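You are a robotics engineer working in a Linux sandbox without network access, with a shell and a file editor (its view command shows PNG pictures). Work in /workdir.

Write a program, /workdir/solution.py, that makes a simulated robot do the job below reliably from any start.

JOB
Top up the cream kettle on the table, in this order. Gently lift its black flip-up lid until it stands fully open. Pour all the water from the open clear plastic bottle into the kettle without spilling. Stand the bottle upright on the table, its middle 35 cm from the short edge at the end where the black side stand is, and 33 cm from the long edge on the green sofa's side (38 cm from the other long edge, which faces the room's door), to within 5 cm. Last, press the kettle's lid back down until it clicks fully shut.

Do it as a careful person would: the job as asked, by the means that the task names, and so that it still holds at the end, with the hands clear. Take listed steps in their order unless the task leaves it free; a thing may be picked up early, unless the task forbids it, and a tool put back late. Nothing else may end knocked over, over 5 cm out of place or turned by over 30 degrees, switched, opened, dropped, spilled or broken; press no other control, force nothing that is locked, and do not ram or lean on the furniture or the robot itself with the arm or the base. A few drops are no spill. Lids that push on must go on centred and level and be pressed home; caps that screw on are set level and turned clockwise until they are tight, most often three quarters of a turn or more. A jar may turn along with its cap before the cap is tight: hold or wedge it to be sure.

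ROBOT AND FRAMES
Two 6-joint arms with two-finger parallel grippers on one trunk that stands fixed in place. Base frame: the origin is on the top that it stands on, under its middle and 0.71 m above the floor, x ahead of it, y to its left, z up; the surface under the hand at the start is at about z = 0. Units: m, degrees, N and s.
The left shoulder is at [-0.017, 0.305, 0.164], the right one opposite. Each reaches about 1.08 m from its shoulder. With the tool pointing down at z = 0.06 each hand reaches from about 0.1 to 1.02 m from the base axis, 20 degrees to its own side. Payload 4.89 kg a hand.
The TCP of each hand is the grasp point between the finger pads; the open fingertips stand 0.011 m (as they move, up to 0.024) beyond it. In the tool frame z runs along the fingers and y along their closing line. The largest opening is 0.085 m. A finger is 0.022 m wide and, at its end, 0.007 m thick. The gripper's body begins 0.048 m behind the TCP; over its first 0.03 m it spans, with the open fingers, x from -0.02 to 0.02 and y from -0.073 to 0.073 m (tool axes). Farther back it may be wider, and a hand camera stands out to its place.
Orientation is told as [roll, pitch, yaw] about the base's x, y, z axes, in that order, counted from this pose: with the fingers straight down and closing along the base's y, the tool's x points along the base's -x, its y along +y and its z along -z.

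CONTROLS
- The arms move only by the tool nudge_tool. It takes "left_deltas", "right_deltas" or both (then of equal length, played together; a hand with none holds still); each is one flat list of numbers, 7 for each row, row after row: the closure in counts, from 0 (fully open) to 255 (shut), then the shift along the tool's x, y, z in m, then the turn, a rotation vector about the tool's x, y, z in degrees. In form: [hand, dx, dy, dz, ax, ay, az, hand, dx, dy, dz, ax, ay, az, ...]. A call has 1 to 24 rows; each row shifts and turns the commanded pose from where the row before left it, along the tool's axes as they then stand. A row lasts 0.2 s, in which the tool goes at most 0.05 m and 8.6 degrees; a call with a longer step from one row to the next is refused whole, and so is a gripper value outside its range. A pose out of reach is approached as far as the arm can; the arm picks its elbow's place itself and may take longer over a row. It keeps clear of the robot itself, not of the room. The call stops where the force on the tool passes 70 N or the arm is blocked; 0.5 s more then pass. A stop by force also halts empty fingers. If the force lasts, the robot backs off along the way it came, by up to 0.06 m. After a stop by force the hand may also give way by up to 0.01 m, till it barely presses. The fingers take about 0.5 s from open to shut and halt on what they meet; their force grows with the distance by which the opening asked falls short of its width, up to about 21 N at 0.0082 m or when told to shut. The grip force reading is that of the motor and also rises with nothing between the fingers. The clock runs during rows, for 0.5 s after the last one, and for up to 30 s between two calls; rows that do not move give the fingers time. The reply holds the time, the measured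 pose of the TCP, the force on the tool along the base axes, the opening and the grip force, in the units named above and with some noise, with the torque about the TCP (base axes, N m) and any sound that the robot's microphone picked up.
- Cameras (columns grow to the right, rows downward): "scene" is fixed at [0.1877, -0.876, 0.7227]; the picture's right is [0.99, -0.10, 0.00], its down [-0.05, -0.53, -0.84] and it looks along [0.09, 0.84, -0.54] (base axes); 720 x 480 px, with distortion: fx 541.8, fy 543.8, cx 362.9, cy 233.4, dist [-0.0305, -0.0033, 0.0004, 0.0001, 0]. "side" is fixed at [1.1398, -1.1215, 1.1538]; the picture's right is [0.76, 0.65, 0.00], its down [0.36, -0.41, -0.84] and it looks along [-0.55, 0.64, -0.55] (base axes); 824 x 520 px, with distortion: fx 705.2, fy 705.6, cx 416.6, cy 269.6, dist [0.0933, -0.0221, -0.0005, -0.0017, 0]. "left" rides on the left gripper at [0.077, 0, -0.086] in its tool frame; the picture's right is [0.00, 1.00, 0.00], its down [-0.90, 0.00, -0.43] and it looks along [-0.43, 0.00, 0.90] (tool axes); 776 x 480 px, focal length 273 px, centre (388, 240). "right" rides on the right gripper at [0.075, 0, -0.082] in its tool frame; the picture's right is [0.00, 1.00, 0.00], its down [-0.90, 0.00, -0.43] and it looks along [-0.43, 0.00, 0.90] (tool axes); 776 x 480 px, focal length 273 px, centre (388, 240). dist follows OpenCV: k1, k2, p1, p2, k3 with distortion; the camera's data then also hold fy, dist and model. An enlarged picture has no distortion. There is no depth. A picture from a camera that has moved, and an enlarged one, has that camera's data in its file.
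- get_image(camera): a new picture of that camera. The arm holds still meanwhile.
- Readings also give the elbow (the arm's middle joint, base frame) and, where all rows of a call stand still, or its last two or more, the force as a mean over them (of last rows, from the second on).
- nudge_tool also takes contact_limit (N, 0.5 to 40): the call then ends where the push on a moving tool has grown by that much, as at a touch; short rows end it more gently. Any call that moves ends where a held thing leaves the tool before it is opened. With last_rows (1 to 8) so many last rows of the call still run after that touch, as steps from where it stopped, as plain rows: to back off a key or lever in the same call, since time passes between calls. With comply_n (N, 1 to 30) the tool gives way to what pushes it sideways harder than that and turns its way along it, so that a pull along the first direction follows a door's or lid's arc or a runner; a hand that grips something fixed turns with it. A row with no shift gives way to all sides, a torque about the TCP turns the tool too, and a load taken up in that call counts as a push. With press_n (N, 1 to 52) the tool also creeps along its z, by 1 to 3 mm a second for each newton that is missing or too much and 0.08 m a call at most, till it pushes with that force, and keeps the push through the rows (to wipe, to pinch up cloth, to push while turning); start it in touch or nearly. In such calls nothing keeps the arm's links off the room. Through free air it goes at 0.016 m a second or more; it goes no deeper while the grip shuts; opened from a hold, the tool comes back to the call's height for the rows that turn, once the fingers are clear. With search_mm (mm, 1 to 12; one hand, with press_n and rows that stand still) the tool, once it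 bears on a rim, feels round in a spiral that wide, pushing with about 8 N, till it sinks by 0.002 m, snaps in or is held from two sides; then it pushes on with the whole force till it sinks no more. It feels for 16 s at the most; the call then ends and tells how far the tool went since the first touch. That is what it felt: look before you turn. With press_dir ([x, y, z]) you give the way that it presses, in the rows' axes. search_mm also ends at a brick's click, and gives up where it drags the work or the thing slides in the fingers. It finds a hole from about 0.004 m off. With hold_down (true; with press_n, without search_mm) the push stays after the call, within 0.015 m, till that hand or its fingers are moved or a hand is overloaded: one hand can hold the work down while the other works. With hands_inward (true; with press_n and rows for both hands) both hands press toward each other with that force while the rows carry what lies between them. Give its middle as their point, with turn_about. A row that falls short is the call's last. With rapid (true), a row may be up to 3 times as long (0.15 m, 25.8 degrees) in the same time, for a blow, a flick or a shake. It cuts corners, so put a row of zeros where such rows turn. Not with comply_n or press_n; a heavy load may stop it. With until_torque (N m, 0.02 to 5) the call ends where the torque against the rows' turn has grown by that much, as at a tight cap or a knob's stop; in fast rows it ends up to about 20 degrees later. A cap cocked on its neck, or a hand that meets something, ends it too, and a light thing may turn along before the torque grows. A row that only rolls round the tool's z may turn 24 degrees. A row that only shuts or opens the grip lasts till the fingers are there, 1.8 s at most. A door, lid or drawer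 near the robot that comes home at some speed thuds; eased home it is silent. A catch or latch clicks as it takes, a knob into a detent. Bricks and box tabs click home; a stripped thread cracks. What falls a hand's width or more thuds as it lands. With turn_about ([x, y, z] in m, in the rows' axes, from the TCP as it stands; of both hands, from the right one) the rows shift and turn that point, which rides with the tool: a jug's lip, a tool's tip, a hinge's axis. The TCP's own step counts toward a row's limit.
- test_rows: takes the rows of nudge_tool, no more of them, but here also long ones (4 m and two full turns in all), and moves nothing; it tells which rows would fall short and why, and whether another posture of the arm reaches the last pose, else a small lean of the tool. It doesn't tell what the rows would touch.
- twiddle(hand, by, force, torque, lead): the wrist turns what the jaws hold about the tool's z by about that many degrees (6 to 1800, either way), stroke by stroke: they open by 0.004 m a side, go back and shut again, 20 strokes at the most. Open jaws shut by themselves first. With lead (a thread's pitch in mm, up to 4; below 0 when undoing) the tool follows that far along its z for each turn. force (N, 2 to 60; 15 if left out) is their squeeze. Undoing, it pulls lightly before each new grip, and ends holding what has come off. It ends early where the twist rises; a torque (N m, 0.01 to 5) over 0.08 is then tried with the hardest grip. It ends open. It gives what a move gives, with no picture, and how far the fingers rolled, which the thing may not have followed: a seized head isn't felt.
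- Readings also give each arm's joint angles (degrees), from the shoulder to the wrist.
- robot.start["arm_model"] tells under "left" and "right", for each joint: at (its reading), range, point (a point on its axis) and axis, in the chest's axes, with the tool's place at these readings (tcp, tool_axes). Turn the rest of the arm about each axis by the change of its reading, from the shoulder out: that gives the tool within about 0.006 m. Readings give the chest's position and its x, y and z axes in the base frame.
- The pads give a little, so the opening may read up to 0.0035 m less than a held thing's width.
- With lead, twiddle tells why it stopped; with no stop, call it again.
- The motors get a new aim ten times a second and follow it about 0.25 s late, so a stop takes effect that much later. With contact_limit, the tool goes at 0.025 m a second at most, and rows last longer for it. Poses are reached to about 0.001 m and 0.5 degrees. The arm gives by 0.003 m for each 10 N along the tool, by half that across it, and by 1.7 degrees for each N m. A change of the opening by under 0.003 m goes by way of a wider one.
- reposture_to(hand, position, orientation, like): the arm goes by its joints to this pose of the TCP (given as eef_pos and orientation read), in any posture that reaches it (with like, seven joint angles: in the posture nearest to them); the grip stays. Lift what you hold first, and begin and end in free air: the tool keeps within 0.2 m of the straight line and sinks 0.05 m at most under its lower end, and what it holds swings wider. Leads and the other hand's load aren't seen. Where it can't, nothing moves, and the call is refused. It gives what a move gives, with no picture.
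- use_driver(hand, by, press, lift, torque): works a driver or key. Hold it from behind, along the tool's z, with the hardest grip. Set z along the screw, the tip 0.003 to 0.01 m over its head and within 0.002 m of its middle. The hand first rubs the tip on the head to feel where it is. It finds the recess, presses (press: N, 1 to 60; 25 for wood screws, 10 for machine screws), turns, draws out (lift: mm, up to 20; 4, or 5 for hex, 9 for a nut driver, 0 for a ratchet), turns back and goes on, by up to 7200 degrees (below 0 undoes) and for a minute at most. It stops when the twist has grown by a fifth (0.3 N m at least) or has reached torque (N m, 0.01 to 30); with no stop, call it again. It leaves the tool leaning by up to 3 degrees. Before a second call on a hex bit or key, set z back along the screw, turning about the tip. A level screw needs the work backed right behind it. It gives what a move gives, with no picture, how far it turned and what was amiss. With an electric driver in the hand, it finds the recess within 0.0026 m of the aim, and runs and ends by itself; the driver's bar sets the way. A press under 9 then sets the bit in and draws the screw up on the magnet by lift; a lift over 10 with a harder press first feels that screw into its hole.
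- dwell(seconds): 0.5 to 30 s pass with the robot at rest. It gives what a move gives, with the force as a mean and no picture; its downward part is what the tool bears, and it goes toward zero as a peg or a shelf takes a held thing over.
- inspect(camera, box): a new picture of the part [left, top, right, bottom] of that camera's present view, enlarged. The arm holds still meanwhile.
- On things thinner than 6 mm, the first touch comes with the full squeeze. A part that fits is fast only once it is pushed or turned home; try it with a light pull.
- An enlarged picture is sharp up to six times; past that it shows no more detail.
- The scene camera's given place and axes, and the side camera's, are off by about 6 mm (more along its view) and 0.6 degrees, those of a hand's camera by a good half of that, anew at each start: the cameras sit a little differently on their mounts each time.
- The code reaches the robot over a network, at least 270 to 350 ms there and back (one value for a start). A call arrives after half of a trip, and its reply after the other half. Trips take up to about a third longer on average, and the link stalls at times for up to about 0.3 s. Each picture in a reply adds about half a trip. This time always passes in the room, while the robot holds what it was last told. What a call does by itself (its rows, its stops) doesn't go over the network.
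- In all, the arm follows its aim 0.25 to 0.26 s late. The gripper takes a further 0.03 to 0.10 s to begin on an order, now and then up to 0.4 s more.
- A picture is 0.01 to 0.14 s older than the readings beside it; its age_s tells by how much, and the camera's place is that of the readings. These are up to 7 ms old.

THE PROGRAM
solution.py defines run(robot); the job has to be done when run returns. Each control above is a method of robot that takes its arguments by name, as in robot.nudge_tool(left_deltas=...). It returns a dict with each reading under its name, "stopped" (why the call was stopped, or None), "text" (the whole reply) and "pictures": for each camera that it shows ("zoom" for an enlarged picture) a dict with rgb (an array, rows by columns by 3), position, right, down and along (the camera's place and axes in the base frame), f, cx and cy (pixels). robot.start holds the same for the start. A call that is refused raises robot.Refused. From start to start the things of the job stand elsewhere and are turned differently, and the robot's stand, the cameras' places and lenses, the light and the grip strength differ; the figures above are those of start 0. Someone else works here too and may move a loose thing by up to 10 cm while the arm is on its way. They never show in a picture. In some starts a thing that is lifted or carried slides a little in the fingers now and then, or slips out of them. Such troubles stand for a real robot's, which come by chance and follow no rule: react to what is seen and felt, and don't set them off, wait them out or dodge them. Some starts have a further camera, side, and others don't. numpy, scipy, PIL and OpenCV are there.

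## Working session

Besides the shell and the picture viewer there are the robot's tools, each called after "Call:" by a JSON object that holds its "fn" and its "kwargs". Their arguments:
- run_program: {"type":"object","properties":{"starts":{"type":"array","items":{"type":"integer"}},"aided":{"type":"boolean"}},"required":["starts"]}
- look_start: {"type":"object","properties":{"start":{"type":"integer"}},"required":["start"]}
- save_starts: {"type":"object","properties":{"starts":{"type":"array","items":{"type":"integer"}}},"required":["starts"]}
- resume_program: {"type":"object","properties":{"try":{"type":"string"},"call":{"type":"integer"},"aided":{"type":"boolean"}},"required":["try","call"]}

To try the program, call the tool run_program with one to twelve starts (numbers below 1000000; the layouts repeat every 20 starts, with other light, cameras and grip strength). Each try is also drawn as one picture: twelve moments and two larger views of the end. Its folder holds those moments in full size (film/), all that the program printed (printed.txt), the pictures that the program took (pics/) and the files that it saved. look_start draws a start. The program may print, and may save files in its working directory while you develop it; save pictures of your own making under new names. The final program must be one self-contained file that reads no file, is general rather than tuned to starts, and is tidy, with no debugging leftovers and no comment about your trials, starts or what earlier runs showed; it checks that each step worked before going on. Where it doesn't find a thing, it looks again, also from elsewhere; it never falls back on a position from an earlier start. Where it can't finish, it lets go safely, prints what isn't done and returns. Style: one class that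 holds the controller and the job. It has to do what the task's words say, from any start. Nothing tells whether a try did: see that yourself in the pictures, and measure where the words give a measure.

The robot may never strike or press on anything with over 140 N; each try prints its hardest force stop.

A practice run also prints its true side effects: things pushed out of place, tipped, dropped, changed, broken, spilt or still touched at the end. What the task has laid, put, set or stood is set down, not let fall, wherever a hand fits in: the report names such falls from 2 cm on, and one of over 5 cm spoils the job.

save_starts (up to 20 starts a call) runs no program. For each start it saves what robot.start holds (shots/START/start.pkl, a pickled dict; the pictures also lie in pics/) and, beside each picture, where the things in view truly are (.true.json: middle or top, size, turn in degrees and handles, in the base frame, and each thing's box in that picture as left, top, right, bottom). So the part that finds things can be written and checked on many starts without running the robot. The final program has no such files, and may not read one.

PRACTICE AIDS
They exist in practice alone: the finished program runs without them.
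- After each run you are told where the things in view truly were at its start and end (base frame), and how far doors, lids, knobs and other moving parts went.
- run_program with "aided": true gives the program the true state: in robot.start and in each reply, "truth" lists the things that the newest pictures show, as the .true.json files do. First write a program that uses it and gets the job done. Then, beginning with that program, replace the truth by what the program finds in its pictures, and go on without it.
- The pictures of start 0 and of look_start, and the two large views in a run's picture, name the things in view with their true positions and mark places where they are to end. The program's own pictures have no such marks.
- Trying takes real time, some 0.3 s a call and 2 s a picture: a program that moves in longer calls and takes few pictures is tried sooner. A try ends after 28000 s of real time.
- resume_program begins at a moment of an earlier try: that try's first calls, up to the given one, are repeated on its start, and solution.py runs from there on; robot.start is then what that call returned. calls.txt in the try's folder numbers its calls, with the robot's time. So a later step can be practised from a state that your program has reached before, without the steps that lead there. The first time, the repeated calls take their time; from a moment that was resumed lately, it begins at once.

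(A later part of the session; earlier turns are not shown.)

View /workdir/v/m_scene.jpg

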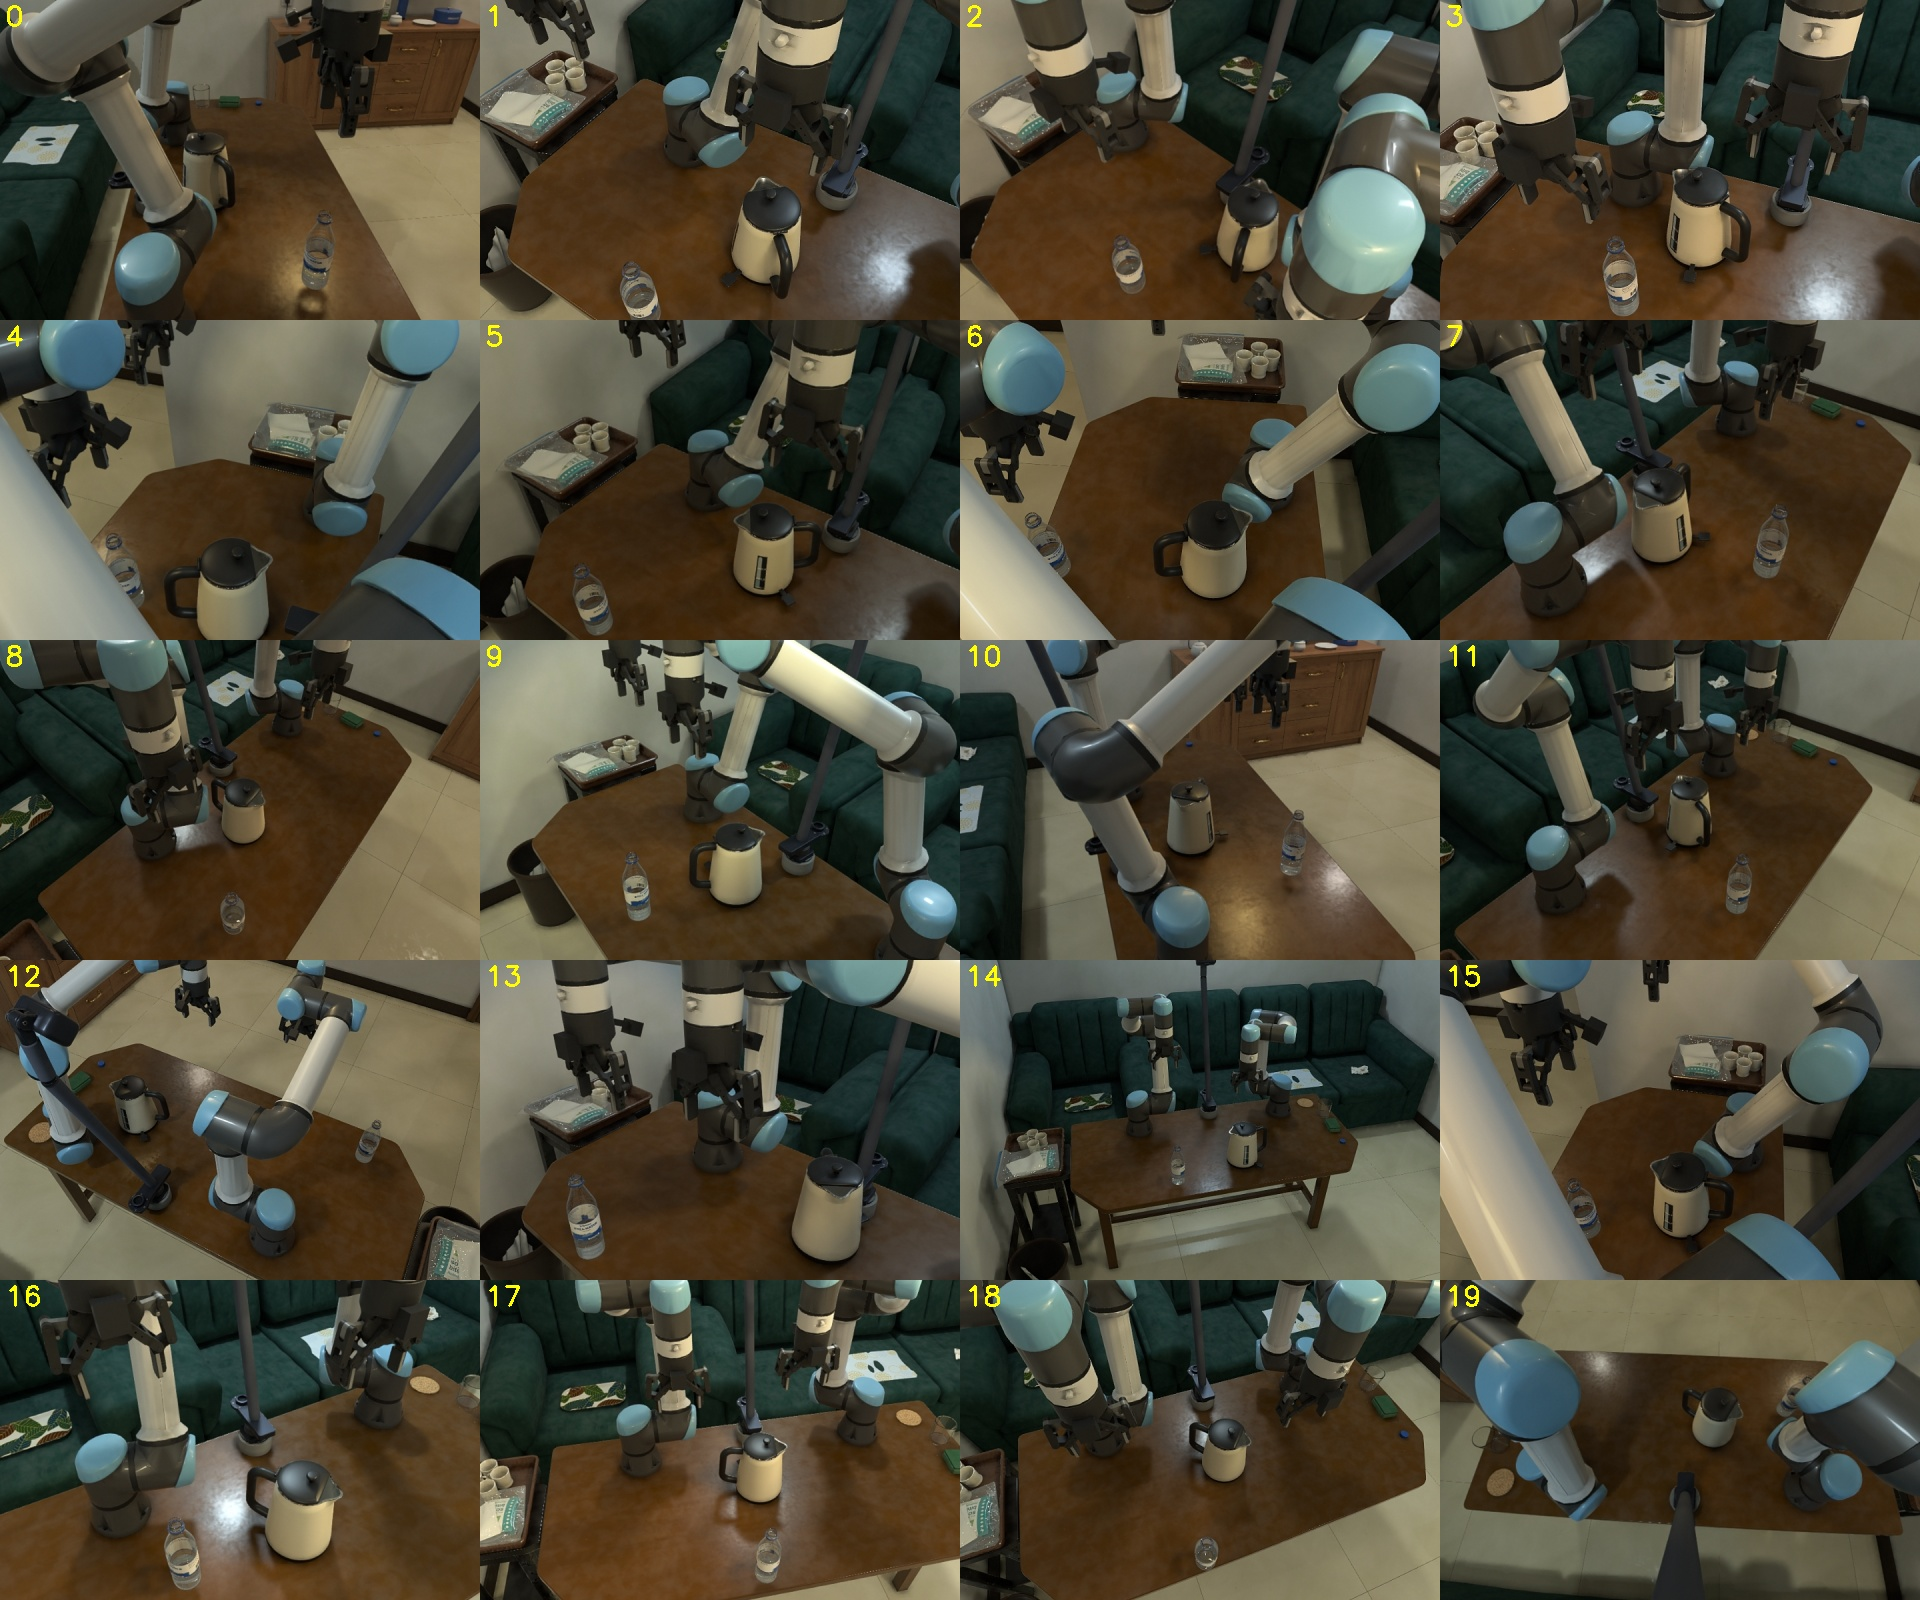

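View /workdir/v/m_side.jpg

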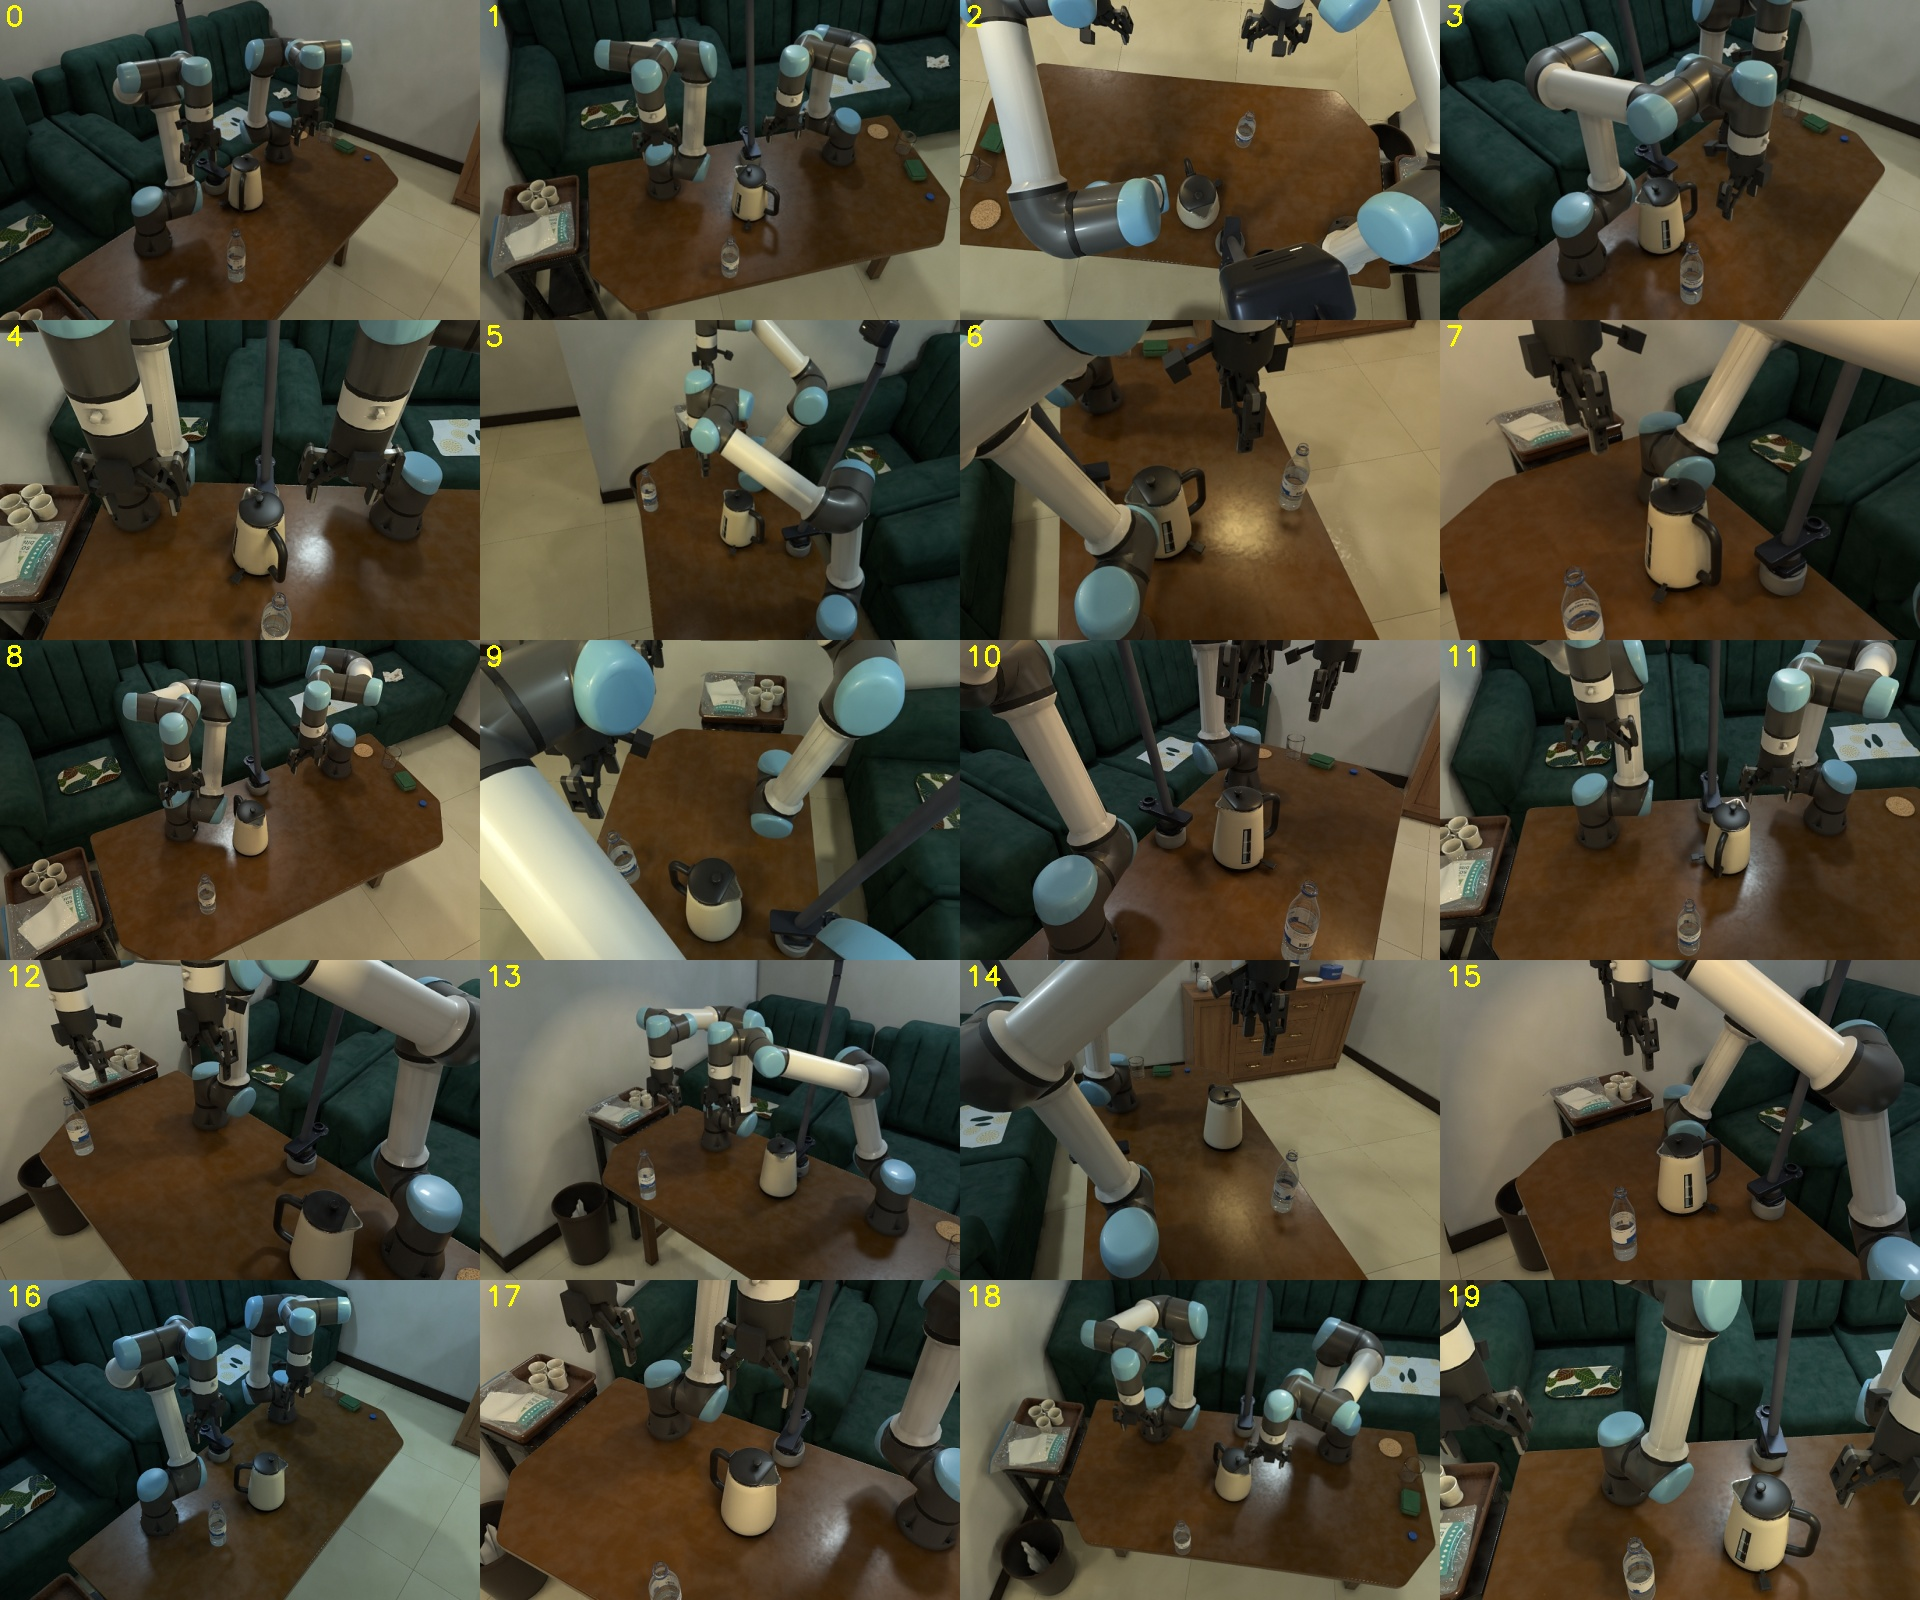

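View /workdir/v/m_right.jpg

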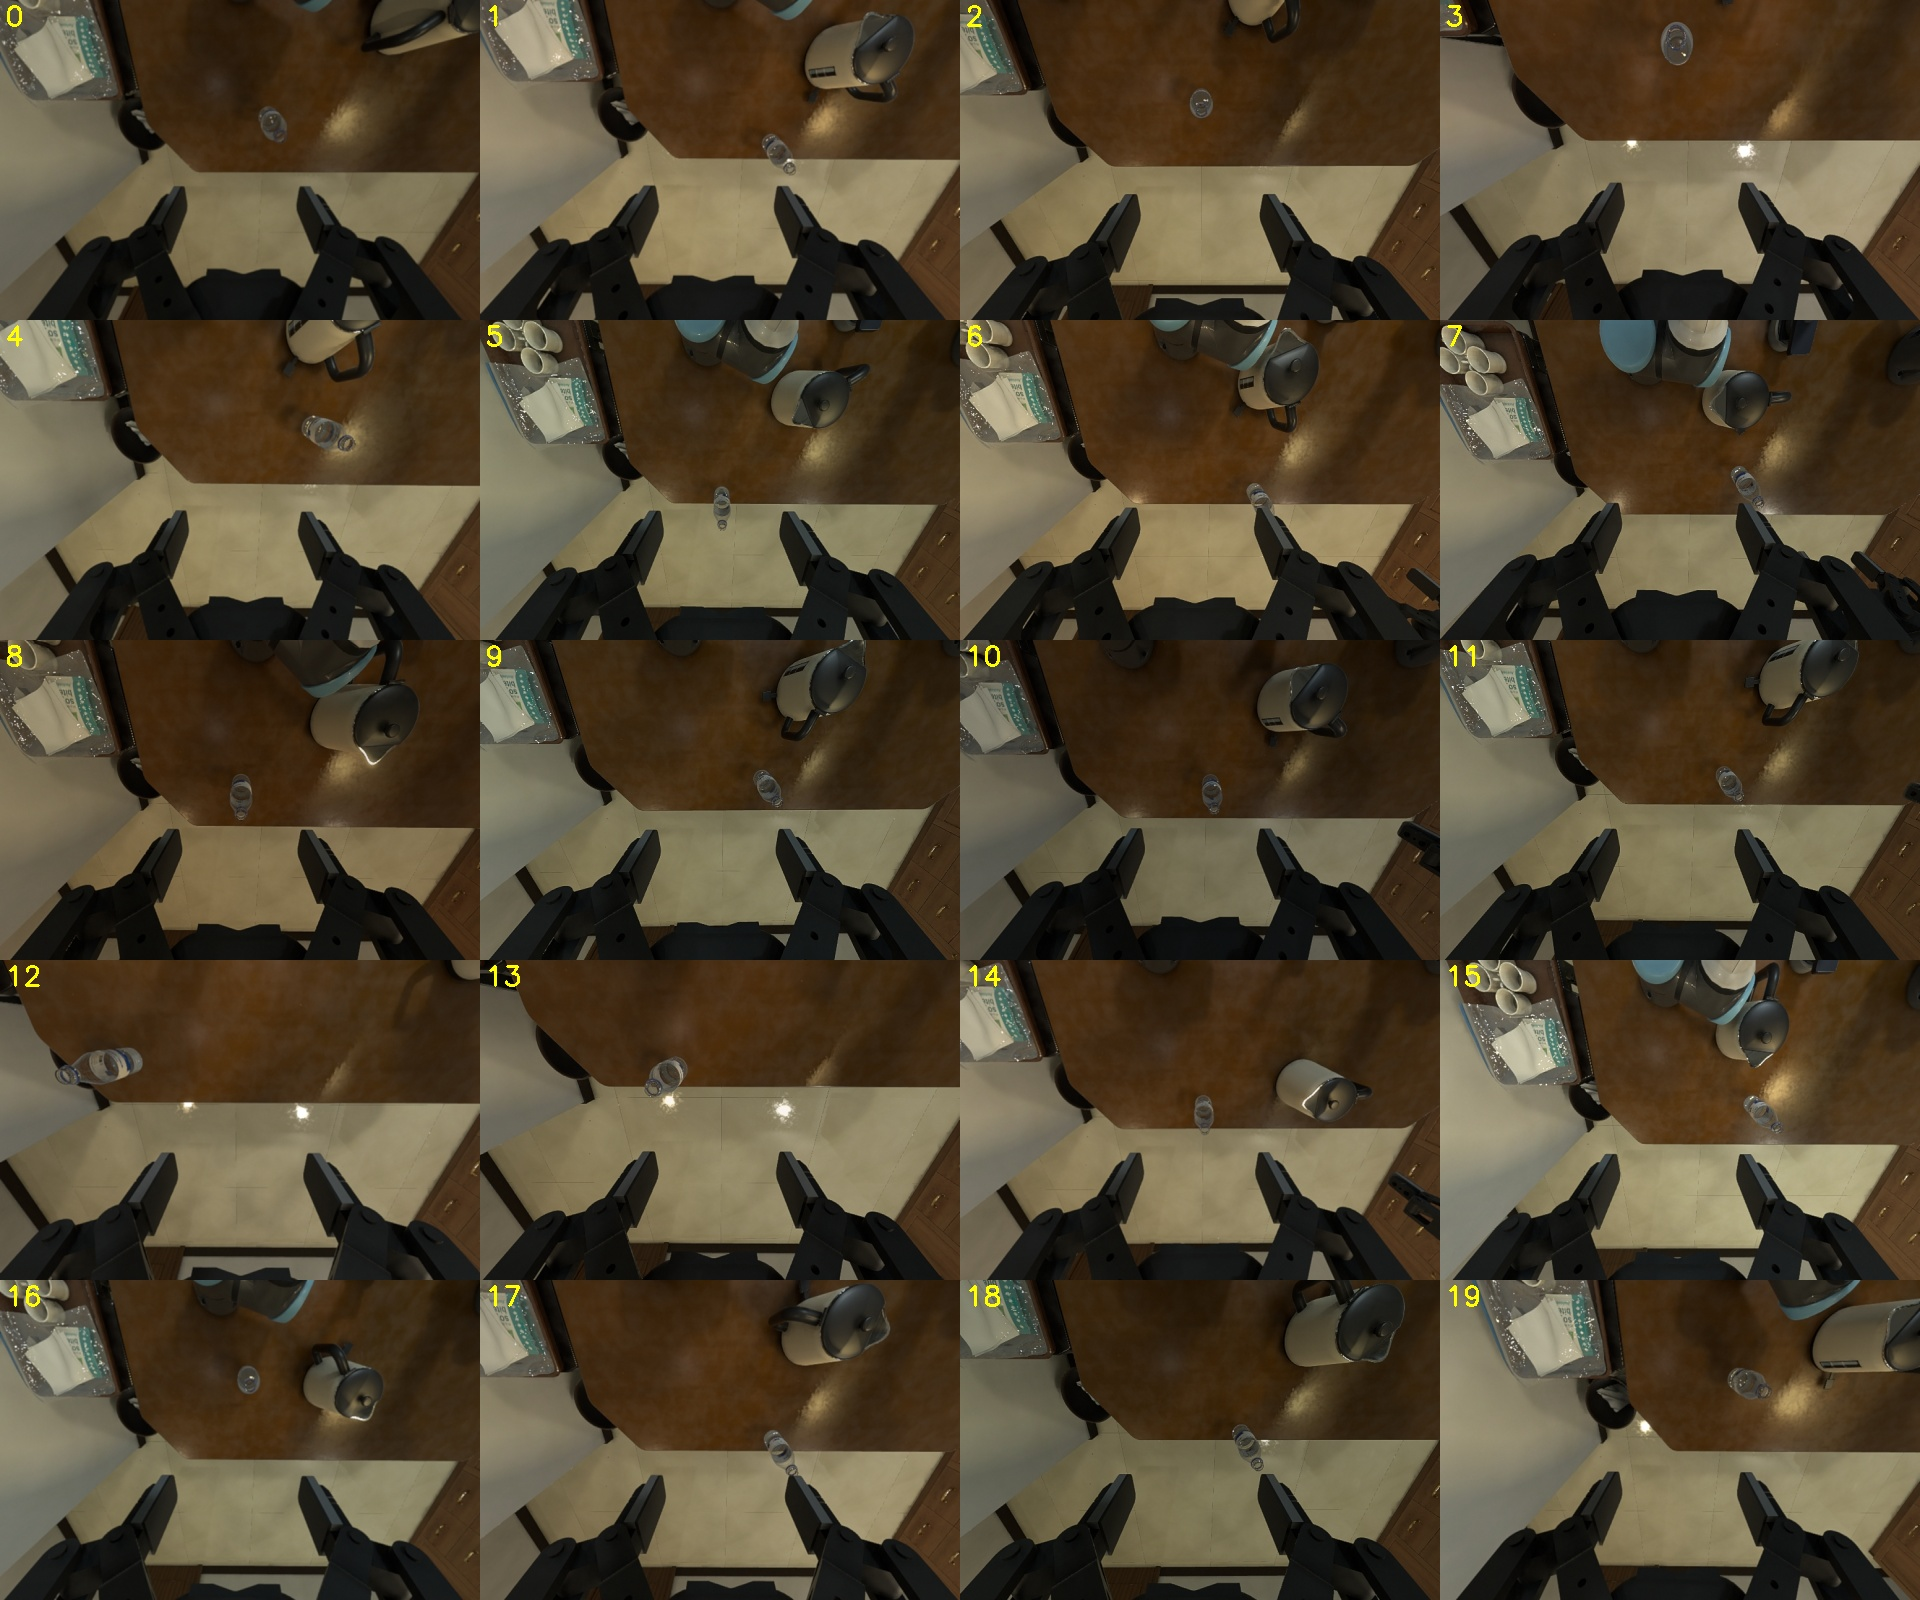

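```bash
cd /workdir
cat > kin.py <<'E'
import numpy as np
from scipy.spatial.transform import Rotation as Rot
Z=np.array([0,0,1.]); DOWN=np.diag([-1.,1,-1]); MIR=np.array([1.,-1,1])
BASE=np.array([0.06,-0.42,0.164])
def fk(side,q):
    q=np.radians(np.atleast_2d(q)); c,s=np.cos(q),np.sin(q); o=np.zeros(len(q))
    u=np.stack([c[:,0],s[:,0],o],1); v=np.stack([-s[:,0],c[:,0],o],1)
    col=lambda a:a[:,None]
    a=q[:,1]+q[:,2]; th=a-q[:,3]
    E=BASE+0.007*v+0.425*(col(s[:,1])*u+col(c[:,1])*Z)
    W1=E+0.392*(col(np.sin(a))*u+col(np.cos(a))*Z)
    e=col(np.cos(th))*u-col(np.sin(th))*Z; n=col(np.sin(th))*u+col(np.cos(th))*Z
    W3=W1+0.127*v+0.1*e
    z=-n*col(s[:,4])+v*col(c[:,4])
    x=-e*col(c[:,5])-np.cross(z,e)*col(s[:,5])
    p=W3+0.242*z
    if side=='left': p,x,z=p*MIR,x*MIR,z*MIR
    return p,np.stack([x,np.cross(z,x),z],2)
if __name__=='__main__':
    import pickle
    for i in range(0,20,3):
        s=pickle.load(open(f'shots/{i}/start.pkl','rb'))
        for side in('left','right'):
            q=np.delete(s[side+'_joint angles'],2); p,R=fk(side,q)
            print(i,side,np.round(p[0]-s[side+'_eef_pos'],4),np.round(Rot.from_matrix(R[0]@DOWN.T).as_rotvec(degrees=True),2),q)
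E
python3 kin.py
cat > solution.py <<'E'
import numpy as np, pickle, sys, os
from scipy.spatial.transform import Rotation as Rot
DOWN=np.diag([-1.,1,-1])
class X:
    def __init__(s,r): s.r=r; s.st=r.start; s.g={'left':0,'right':0}; s.n=0
    def pose(s,h): return np.array(s.st[h+'_eef_pos']), Rot.from_euler('xyz',s.st[h+'_orientation'],degrees=True).as_matrix()@DOWN
    def move(s,h,p,R,step=0.04,ang=7,**k):
        p0,R0=s.pose(h); rv=Rot.from_matrix(R0.T@R).as_rotvec(degrees=True)
        n=int(max(np.linalg.norm(p-p0)/step,np.linalg.norm(rv)/ang))+1
        rows=[]
        for i in range(n):
            Ri=R0@Rot.from_rotvec(rv*i/n,degrees=True).as_matrix()
            rows.append([s.g[h],*(Ri.T@(p-p0)/n),*(rv/n)])
        for i in range(0,n,24):
            s.st=s.r.nudge_tool(**{h+'_deltas':[float(x) for r in rows[i:i+24] for x in r]},**k)
        print(h,s.st['time_s'],s.st['stopped'],np.round(s.pose(h)[0]-p,4),s.st[h+'_joint angles'],list(s.st.get('pictures',{})))
def run(robot):
    print(sys.version, os.getcwd(), os.listdir('.'), [m for m in dir(robot) if m[0]!='_'])
    x=X(robot)
    T={t['name']:t for t in robot.start['truth']} if isinstance(robot.start['truth'],list) else robot.start['truth']
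    print(T)
    c=np.array(T['kettle lid']['centre'])
    x.move('left',np.array([0.4,0.4,0.5]),DOWN)
    print(x.st['text'])
    x.move('right',np.array([c[0]+0.02,c[1],0.42]),DOWN)
    x.move('right',np.array([c[0]+0.02,c[1],0.28]),DOWN)
    r=robot.get_image(camera='right'); print(r['text'])
    r=robot.inspect(camera='right',box=[288,60,488,260]); print(r['text']); print({k:v for k,v in r['pictures']['zoom'].items() if k!='rgb'}, r['pictures']['zoom']['rgb'].shape)
    robot.inspect(camera='side',box=[380,120,600,400])
    x.move('right',np.array([c[0]+0.15,c[1]-0.0,0.35]),DOWN)
    R=Rot.from_euler('y',60,degrees=True).as_matrix()@DOWN
    x.move('right',np.array([c[0]+0.15,c[1]-0.03,0.3]),R)
    R=Rot.from_euler('yz',[70,-45],degrees=True).as_matrix()@DOWN
    x.move('right',np.array([c[0]+0.1,c[1]-0.1,0.3]),R)
    x.move('right',np.array([c[0]+0.1,c[1]-0.1,0.17]),R)
    r=robot.get_image(camera='right')
    r=robot.inspect(camera='right',box=[268,20,508,200])
    r=robot.inspect(camera='scene',box=[200,0,720,480])
E
```

```text
0 left [ 0.      0.0002 -0.    ] [-0.  0.  0.] [33.8 15.5 57.5 73.  90.  33.8]
0 right [-0.0003 -0.0001  0.0002] [ 0. -0.  0.] [-25.  -22.9  85.7  62.8  90.  -25. ]
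3 left [-0.0001  0.0001  0.0004] [-0. -0. -0.] [38.7  9.1 57.8 66.9 90.  38.7]
3 right [ 0.0004 -0.      0.    ] [ 0.  0. -0.] [ 0.5 -3.7 80.8 77.1 90.   0.5]
6 left [0.0001 0.0001 0.    ] [ 0.  0. -0.] [37.4 20.4 50.9 71.3 90.  37.4]
6 right [-0.0005  0.0001  0.0003] [-0.03 -0.09  0.  ] [-20.  -28.2  80.3  52.2  90.  -20. ]
9 left [ 0.0001 -0.0001  0.0003] [ 0.  0. -0.] [39.5 13.  47.  60.  90.  39.5]
9 right [ 0.0003 -0.     -0.0002] [ 0. -0.  0.] [ -4.5 -18.1  73.6  55.5  90.   -4.5]
12 left [ 0.     -0.0003 -0.0002] [ 0.  0. -0.] [36.   6.7 57.6 64.3 90.  36. ]
12 right [ 0.0005  0.0001 -0.0001] [ 0.  0. -0.] [ 0.5 -3.7 80.8 77.1 90.   0.5]
15 left [-0.0001 -0.0002 -0.0002] [-0.  0.  0.] [42.5 18.4 38.4 56.8 90.  42.5]
15 right [ 0.0002 -0.0001 -0.0001] [ 0. -0.  0.] [-24.1 -27.7  75.3  47.6  90.  -24.1]
18 left [0.0004 0.0001 0.0001] [-0.  0.  0.] [26.3  6.1 68.9 75.  90.  26.3]
18 right [-0.     -0.0004 -0.0002] [ 0.1  -0.02 -0.  ] [-11.9 -14.4  79.5  65.1  89.9 -11.9]
```

Call:
{"fn": "run_program", "kwargs": {"starts": [1], "aided": true}}

```text
start 1: the program ran to its end; ended at 19 s after 13 calls; force stops 0; side effects: none; picture: runs/002_start1/film.png
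truly, at the start (base frame, m): kettle lid middle [0.255, -0.073, 0.199], turned to -0.0 degrees (shut 0.0, open 82.0); water bottle middle [0.512, -0.226, 0.107], turned 0.0 degrees; kettle middle [0.276, -0.055, 0.098], turned 42.0 degrees; table top [0.098, 0.02, 0.0], turned 90.0 degrees
truly, at the end (base frame, m): kettle lid middle [0.255, -0.073, 0.199], turned to -0.0 degrees (shut 0.0, open 82.0); water bottle middle [0.512, -0.226, 0.107], turned 0.0 degrees; kettle middle [0.276, -0.055, 0.098], turned 42.0 degrees; table top [0.098, 0.02, 0.0], turned 90.0 degrees; kettle switch middle [0.359, -0.11, 0.022], turned to -0.0 degrees (shut 0.0, open 14.0)
truly, parts that move: kettle lid turns from 0 (shut) to 82 (open) degrees: -0 at the start, -0 to -0 on the way, -0 at the end; kettle switch turns from 0 (shut) to 14 (open) degrees: -0 at the start, -0 to -0 on the way, -0 at the end
3.13.15 (main, Aug  5 2026, 12:25:43) [GCC 15.3.0] /workdir/runs/002_start1 ['.link', 'solution.py', 'printed.txt', 'pics'] ['Refused', 'start']
{'kettle lid': {'name': 'kettle lid', 'centre': [0.255, -0.073, 0.199], 'handles': [[0.244, -0.085, 0.222]], 'moves': 'turns', 'axis': [-0.67, 0.74, 0.0], 'pivot': [0.299, -0.035, 0.199], 'now': -0.0, 'shut_open': [0.0, 82.0]}, 'water bottle': {'name': 'water bottle', 'centre': [0.512, -0.226, 0.107], 'size': [0.064, 0.064, 0.213], 'yaw': 0.0, 'tilt': 0, 'foot_top_z': [0.0, 0.213]}, 'kettle': {'name': 'kettle', 'centre': [0.276, -0.055, 0.098], 'size': [0.219, 0.156, 0.196], 'yaw': 42.0, 'tilt': 0, 'foot_top_z': [0.0, 0.196], 'handles': [[0.346, 0.008, 0.113]]}, 'table': {'name': 'table', 'top': [0.098, 0.02, 0.0], 'size': [1.48, 0.453], 'yaw': 90.0}}
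left 3.2 None [-0.002   0.0014 -0.002 ] [-20.3, -19.2, 0.0, 82.7, 63.5, 89.9, -20.3] []
time_s: 3.2
left_eef_pos: [0.398, 0.4014, 0.498]
left_orientation: [-0.2, 0.0, 0.0]
left_force: [0.0, -0.6, 0.3]
left_ft_torque: [-0.01, -0.02, 0.0]
left_width: 0.0853
left_gripper_force: 0.1
left_joint angles: [-20.3, -19.2, 0.0, 82.7, 63.5, 89.9, -20.3]
left_elbow: [-0.068, 0.364, 0.5647]
right_eef_pos: [0.3695, -0.4222, 0.5223]
right_orientation: [0.0, 0.0, 0.0]
right_force: [0.0, 0.1, -0.3]
right_ft_torque: [0.03, -0.02, 0.03]
right_width: 0.0852
right_gripper_force: 0.0
right_joint angles: [-26.1, -21.5, 0.0, 80.0, 58.5, 90.0, -26.1]
right_elbow: [-0.0768, -0.3454, 0.5602]
left joints allow a turn about the tool's z of: [150.0, -190.0]
chest position: [-0.0002, 0.0001, 0.1639]
chest axes: [[1.0, 0.0, 0.0], [0.0, 1.0, 0.0], [0.0, 0.0, 1.0]]
right 6.2 None [-0.001   0.0008  0.0009] [39.3, -13.1, 0.0, 90.6, 77.4, 90.1, 39.3] []
right 7.8 None [ 0.0008 -0.001  -0.0002] [38.8, -14.0, 0.0, 112.0, 97.9, 90.0, 38.8] []
taken
2.40 times; it has an f, cx and cy of its own
{'position': array([ 0.1989, -0.0748,  0.3661]), 'right': array([ 4.e-04,  1.e+00, -1.e-04]), 'down': array([ 9.023e-01, -3.000e-04,  4.311e-01]), 'along': array([ 4.311e-01, -2.000e-04, -9.023e-01]), 'f': 654.7, 'cx': 388.0, 'cy': 432.0, 'age_s': 0.049} (480, 776, 3)
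right 10.9 None [ 0.0025  0.0003 -0.0016] [29.1, -2.6, 0.0, 92.3, 89.6, 89.9, 29.1] []
right 13.5 None [-0.0012 -0.0009  0.0015] [17.5, 25.0, 0.0, 70.9, 37.4, 74.6, 8.7] []
right 15.8 None [-0.0022  0.0003 -0.0003] [-6.0, 3.3, 0.0, 103.7, 42.3, 53.9, 15.9] []
right 17.4 None [ 0.0019 -0.0013 -0.0009] [-6.2, 12.8, 0.0, 114.5, 61.6, 54.0, 14.7] []
```

```bash
cd /workdir; ls runs/002_start1 runs/002_start1/*/; cat runs/002_start1/calls.txt | cut -c1-200; cat runs/002_start1/pics/*zoom*.json
```

```text
runs/002_start1:
calls.txt
film
film.png
pics
printed.txt
solution.py

runs/002_start1/film/:
00_0s.png
01_0s.png
02_6s.png
03_6s.png
04_6s.png
05_6s.png
06_14s.png
07_14s.png
08_14s.png
09_14s.png
10_19s.png
11_19s.png

runs/002_start1/pics/:
000_left.json
000_left.png
000_right.json
000_right.png
000_scene.json
000_scene.png
000_side.json
000_side.png
005_right.json
005_right.png
006_zoom.json
006_zoom.png
007_zoom.json
007_zoom.png
013_right.json
013_right.png
014_zoom.json
014_zoom.png
015_zoom.json
015_zoom.png
1 3.2 s nudge_tool
2 6.2 s nudge_tool
3 7.8 s nudge_tool
4 8.1 s get_image
5 8.6 s inspect
6 9.1 s inspect
7 10.9 s nudge_tool
8 13.5 s nudge_tool
9 15.8 s nudge_tool
10 17.4 s nudge_tool
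11 17.7 s get_image
12 18.2 s inspect
13 18.7 s inspect
{"position": [0.1989, -0.0748, 0.3661], "right": [0.0004, 1.0, -0.0001], "down": [0.9023, -0.0003, 0.4311], "along": [0.4311, -0.0002, -0.9023], "f": 654.7, "cx": 388.0, "cy": 432.0, "age_s": 0.049}{"position": [1.2692, -0.4308, 1.4425], "right": [0.2223, 0.975, 0.0], "down": [0.7225, -0.1647, -0.6715], "along": [-0.6547, 0.1493, -0.741], "f": 1309.1, "cx": 276.5, "cy": 276.1, "age_s": 0.027}{"position": [0.3954, -0.2135, 0.2713], "right": [0.7048, 0.7094, 0.0039], "down": [0.5056, -0.4985, -0.7042], "along": [-0.4975, 0.4983, -0.71], "f": 727.4, "cx": 388.0, "cy": 586.7, "age_s": 0.047}{"position": [0.7183, 0.1005, 0.8909], "right": [-0.5182, 0.8553, 0.0], "down": [0.6435, 0.3899, -0.6587], "along": [-0.5633, -0.3413, -0.7524], "f": 628.8, "cx": 347.4, "cy": 234.5, "age_s": 0.019}
```

```bash
cd /workdir; cat > sheet.py <<'E'
import sys, cv2, numpy as np, os
# sheet.py out cols w files...
out,cols,w=sys.argv[1],int(sys.argv[2]),int(sys.argv[3]); ims=[]
h=int(w*0.62)
for f in sys.argv[4:]:
    im=cv2.imread(f); k=min(w/im.shape[1],h/im.shape[0]); im=cv2.resize(im,None,fx=k,fy=k,interpolation=cv2.INTER_AREA)
    im=(255*(im/255.)**0.75).astype(np.uint8)
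    c=np.zeros((h,w,3),np.uint8); c[:im.shape[0],:im.shape[1]]=im[:h,:w]; cv2.putText(c,os.path.basename(f)[:-4],(4,16),0,0.5,(0,255,255),1); ims.append(c)
while len(ims)%cols: ims.append(np.zeros((h,w,3),np.uint8))
cv2.imwrite(out,np.vstack([np.hstack(ims[i:i+cols]) for i in range(0,len(ims),cols)]))
E
P=runs/002_start1/pics; python3 sheet.py v/a.jpg 2 776 $P/005_right.png $P/006_zoom.png $P/007_zoom.png $P/013_right.png $P/014_zoom.png $P/015_zoom.png
```

```text
(no output)
```

View /workdir/v/a.jpg

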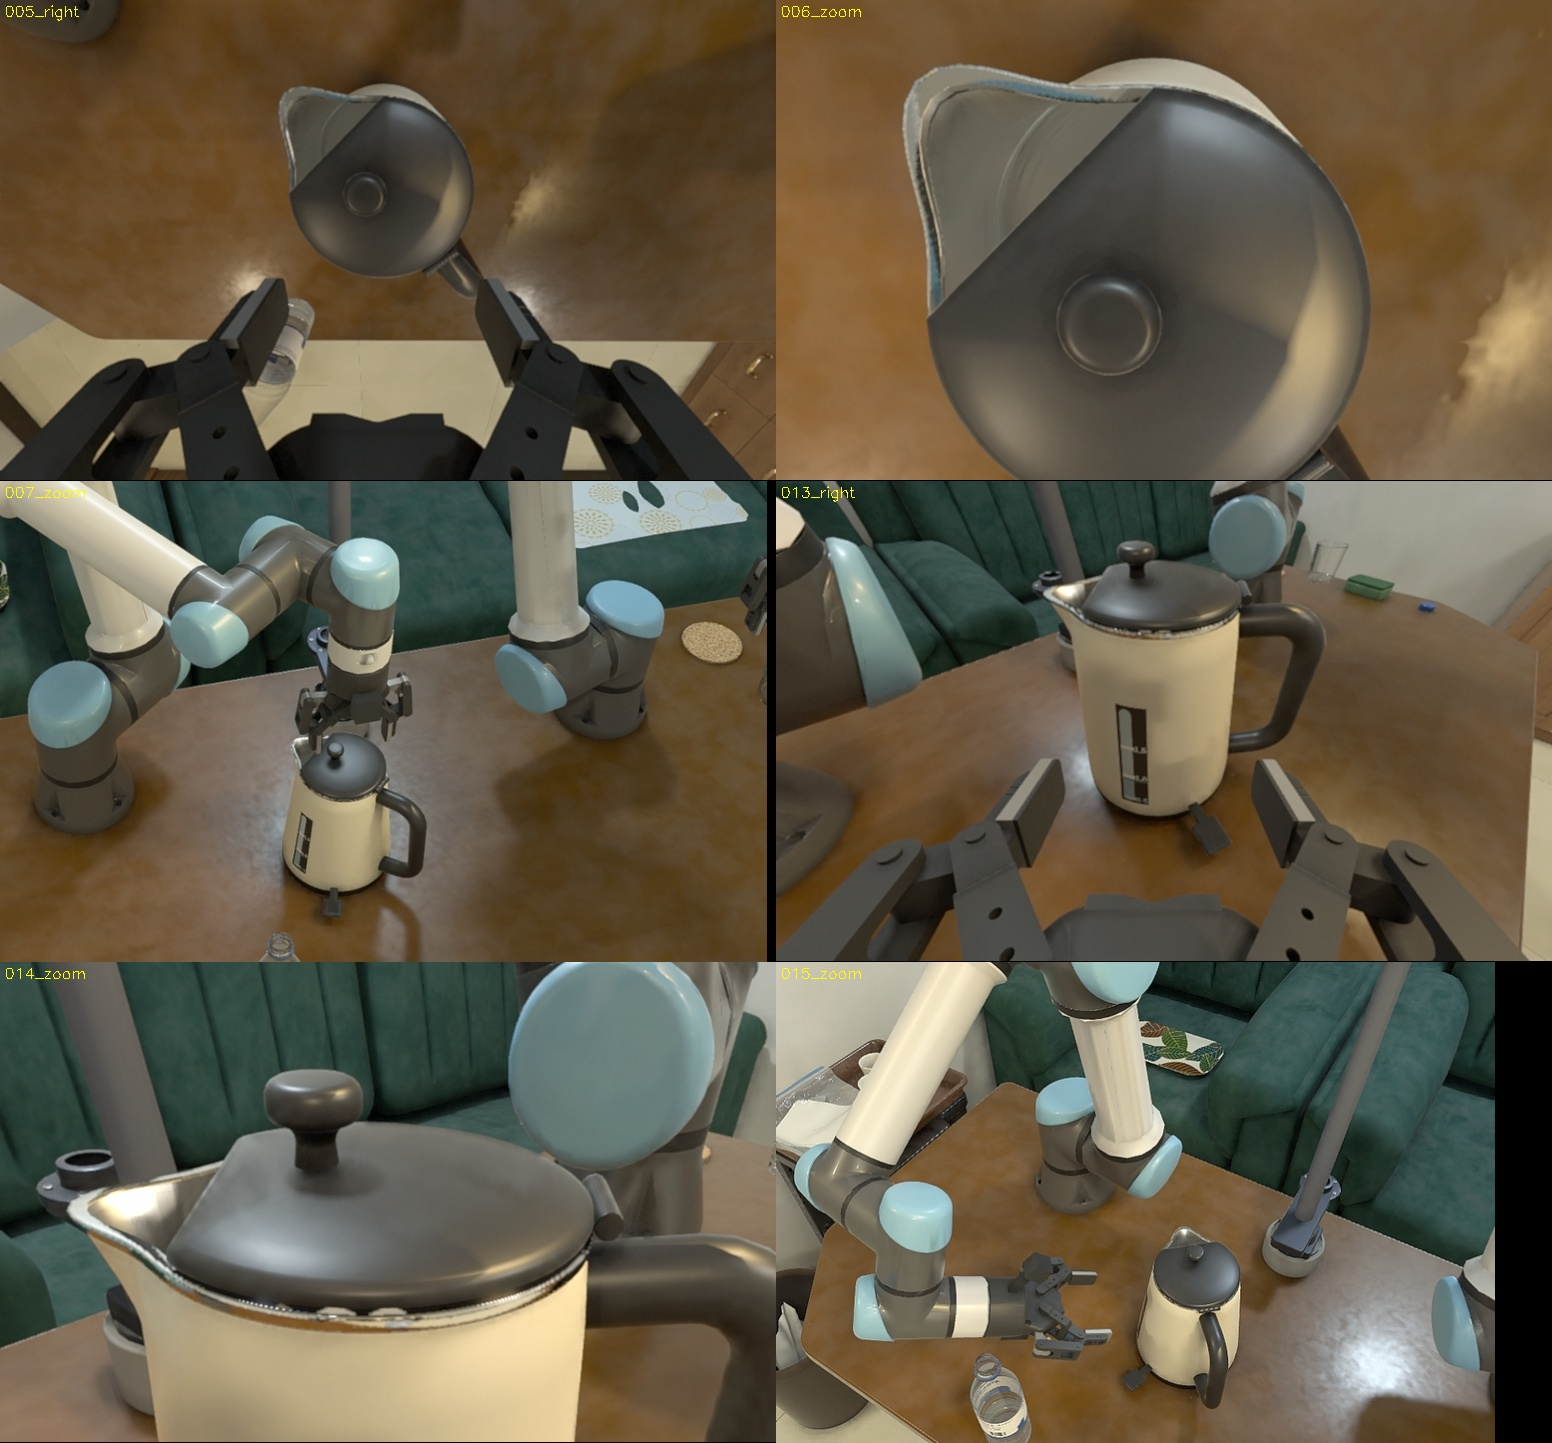

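```bash
cd /workdir; cat > cam.py <<'E'
import json, numpy as np, cv2
def load(f):
    f=f[:-4] if f.endswith('.png') else f
    d=json.load(open(f+'.json')); d={k:(np.array(v) if isinstance(v,list) else v) for k,v in d.items()}
    d['rgb']=cv2.imread(f+'.png')[:,:,::-1].copy(); return d
def proj(c,P):
    D=np.asarray(P,float)-c['position']; z=D@c['along']; x=D@c['right']/z; y=D@c['down']/z
    if 'dist' in c:
        k1,k2,p1,p2,k3=c['dist']; r=x*x+y*y; g=1+r*(k1+r*(k2+r*k3))
        x,y=x*g+2*p1*x*y+p2*(r+2*x*x), y*g+p1*(r+2*y*y)+2*p2*x*y
    return np.stack([c['f']*x+c['cx'],c.get('fy',c['f'])*y+c['cy']],-1)
def plane(c,o,a,b,ra,rb,res=0.0005,grid=0.01,gamma=0.7):
    A,B=np.meshgrid(np.arange(*ra,res),np.arange(rb[1],rb[0],-res))
    uv=proj(c,np.array(o)+A[...,None]*np.array(a)+B[...,None]*np.array(b)).astype(np.float32)
    im=cv2.remap(c['rgb'][:,:,::-1],uv[...,0]-.5,uv[...,1]-.5,cv2.INTER_LINEAR); im=(255*(im/255.)**gamma).astype(np.uint8)
    o2=im.copy()
    for t in np.arange(np.ceil(ra[0]/grid),ra[1]/grid):
        x=int(round((t*grid-ra[0])/res)); cv2.line(o2,(x,0),(x,im.shape[0]),(0,255,255) if t%5==0 else (255,255,255),1)
        if t%5==0: cv2.putText(im,f'{t*grid:.2f}',(x+2,12),0,0.4,(0,255,255),1)
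    for t in np.arange(np.ceil(rb[0]/grid),rb[1]/grid):
        y=int(round((rb[1]-t*grid)/res)); cv2.line(o2,(0,y),(im.shape[1],y),(0,255,255) if t%5==0 else (255,255,255),1)
        if t%5==0: cv2.putText(im,f'{t*grid:.2f}',(2,y-2),0,0.4,(0,255,255),1)
    return cv2.addWeighted(im,0.8,o2,0.2,0)
def hcat(ims):
    h=max(i.shape[0] for i in ims); return np.hstack([np.pad(i,((0,h-i.shape[0]),(0,4),(0,0))) for i in ims])
E
cat > t.py <<'E'
from cam import *
import pickle
P='runs/002_start1/pics/'
y=np.radians(42); a=np.array([np.cos(y),np.sin(y),0]); b=np.array([-a[1],a[0],0]); c=np.array([0.255,-0.073,0])
i1=plane(load(P+'005_right'),c+[0,0,0.197],a,b,(-0.1,0.14),(-0.09,0.09),0.0004)
i2=plane(load(P+'013_right'),c,a,[0,0,1],(-0.11,0.15),(-0.01,0.25),0.0004)
s=pickle.load(open('shots/13/start.pkl','rb')); k=s['pictures']['scene']; o=np.array([0.526,-0.409,0]); d=o-k['position']; d[2]=0; d/=np.linalg.norm(d)
i3=plane(k,o,[d[1],-d[0],0],[0,0,1],(-0.05,0.05),(-0.03,0.23),0.0004)
cv2.imwrite('v/a.jpg',hcat([i1,i2,i3]))
ims=[]
for i,cm in((5,'side'),(12,'scene'),(14,'scene'),(13,'side')):
    k=pickle.load(open(f'shots/{i}/start.pkl','rb'))['pictures'][cm]
    if i==14: ims.append(plane(k,[0,0,0],[0,1,0],[0,0,1],(-0.25,0.25),(-0.1,1.2),0.002,0.02))
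    else: ims.append(plane(k,[0,0,0],[1,0,0],[0,0,1],(-0.45,0.25),(-0.1,1.2),0.002,0.02))
cv2.imwrite('v/b.jpg',hcat(ims))
E
python3 t.py
```

```text
(no output)
```

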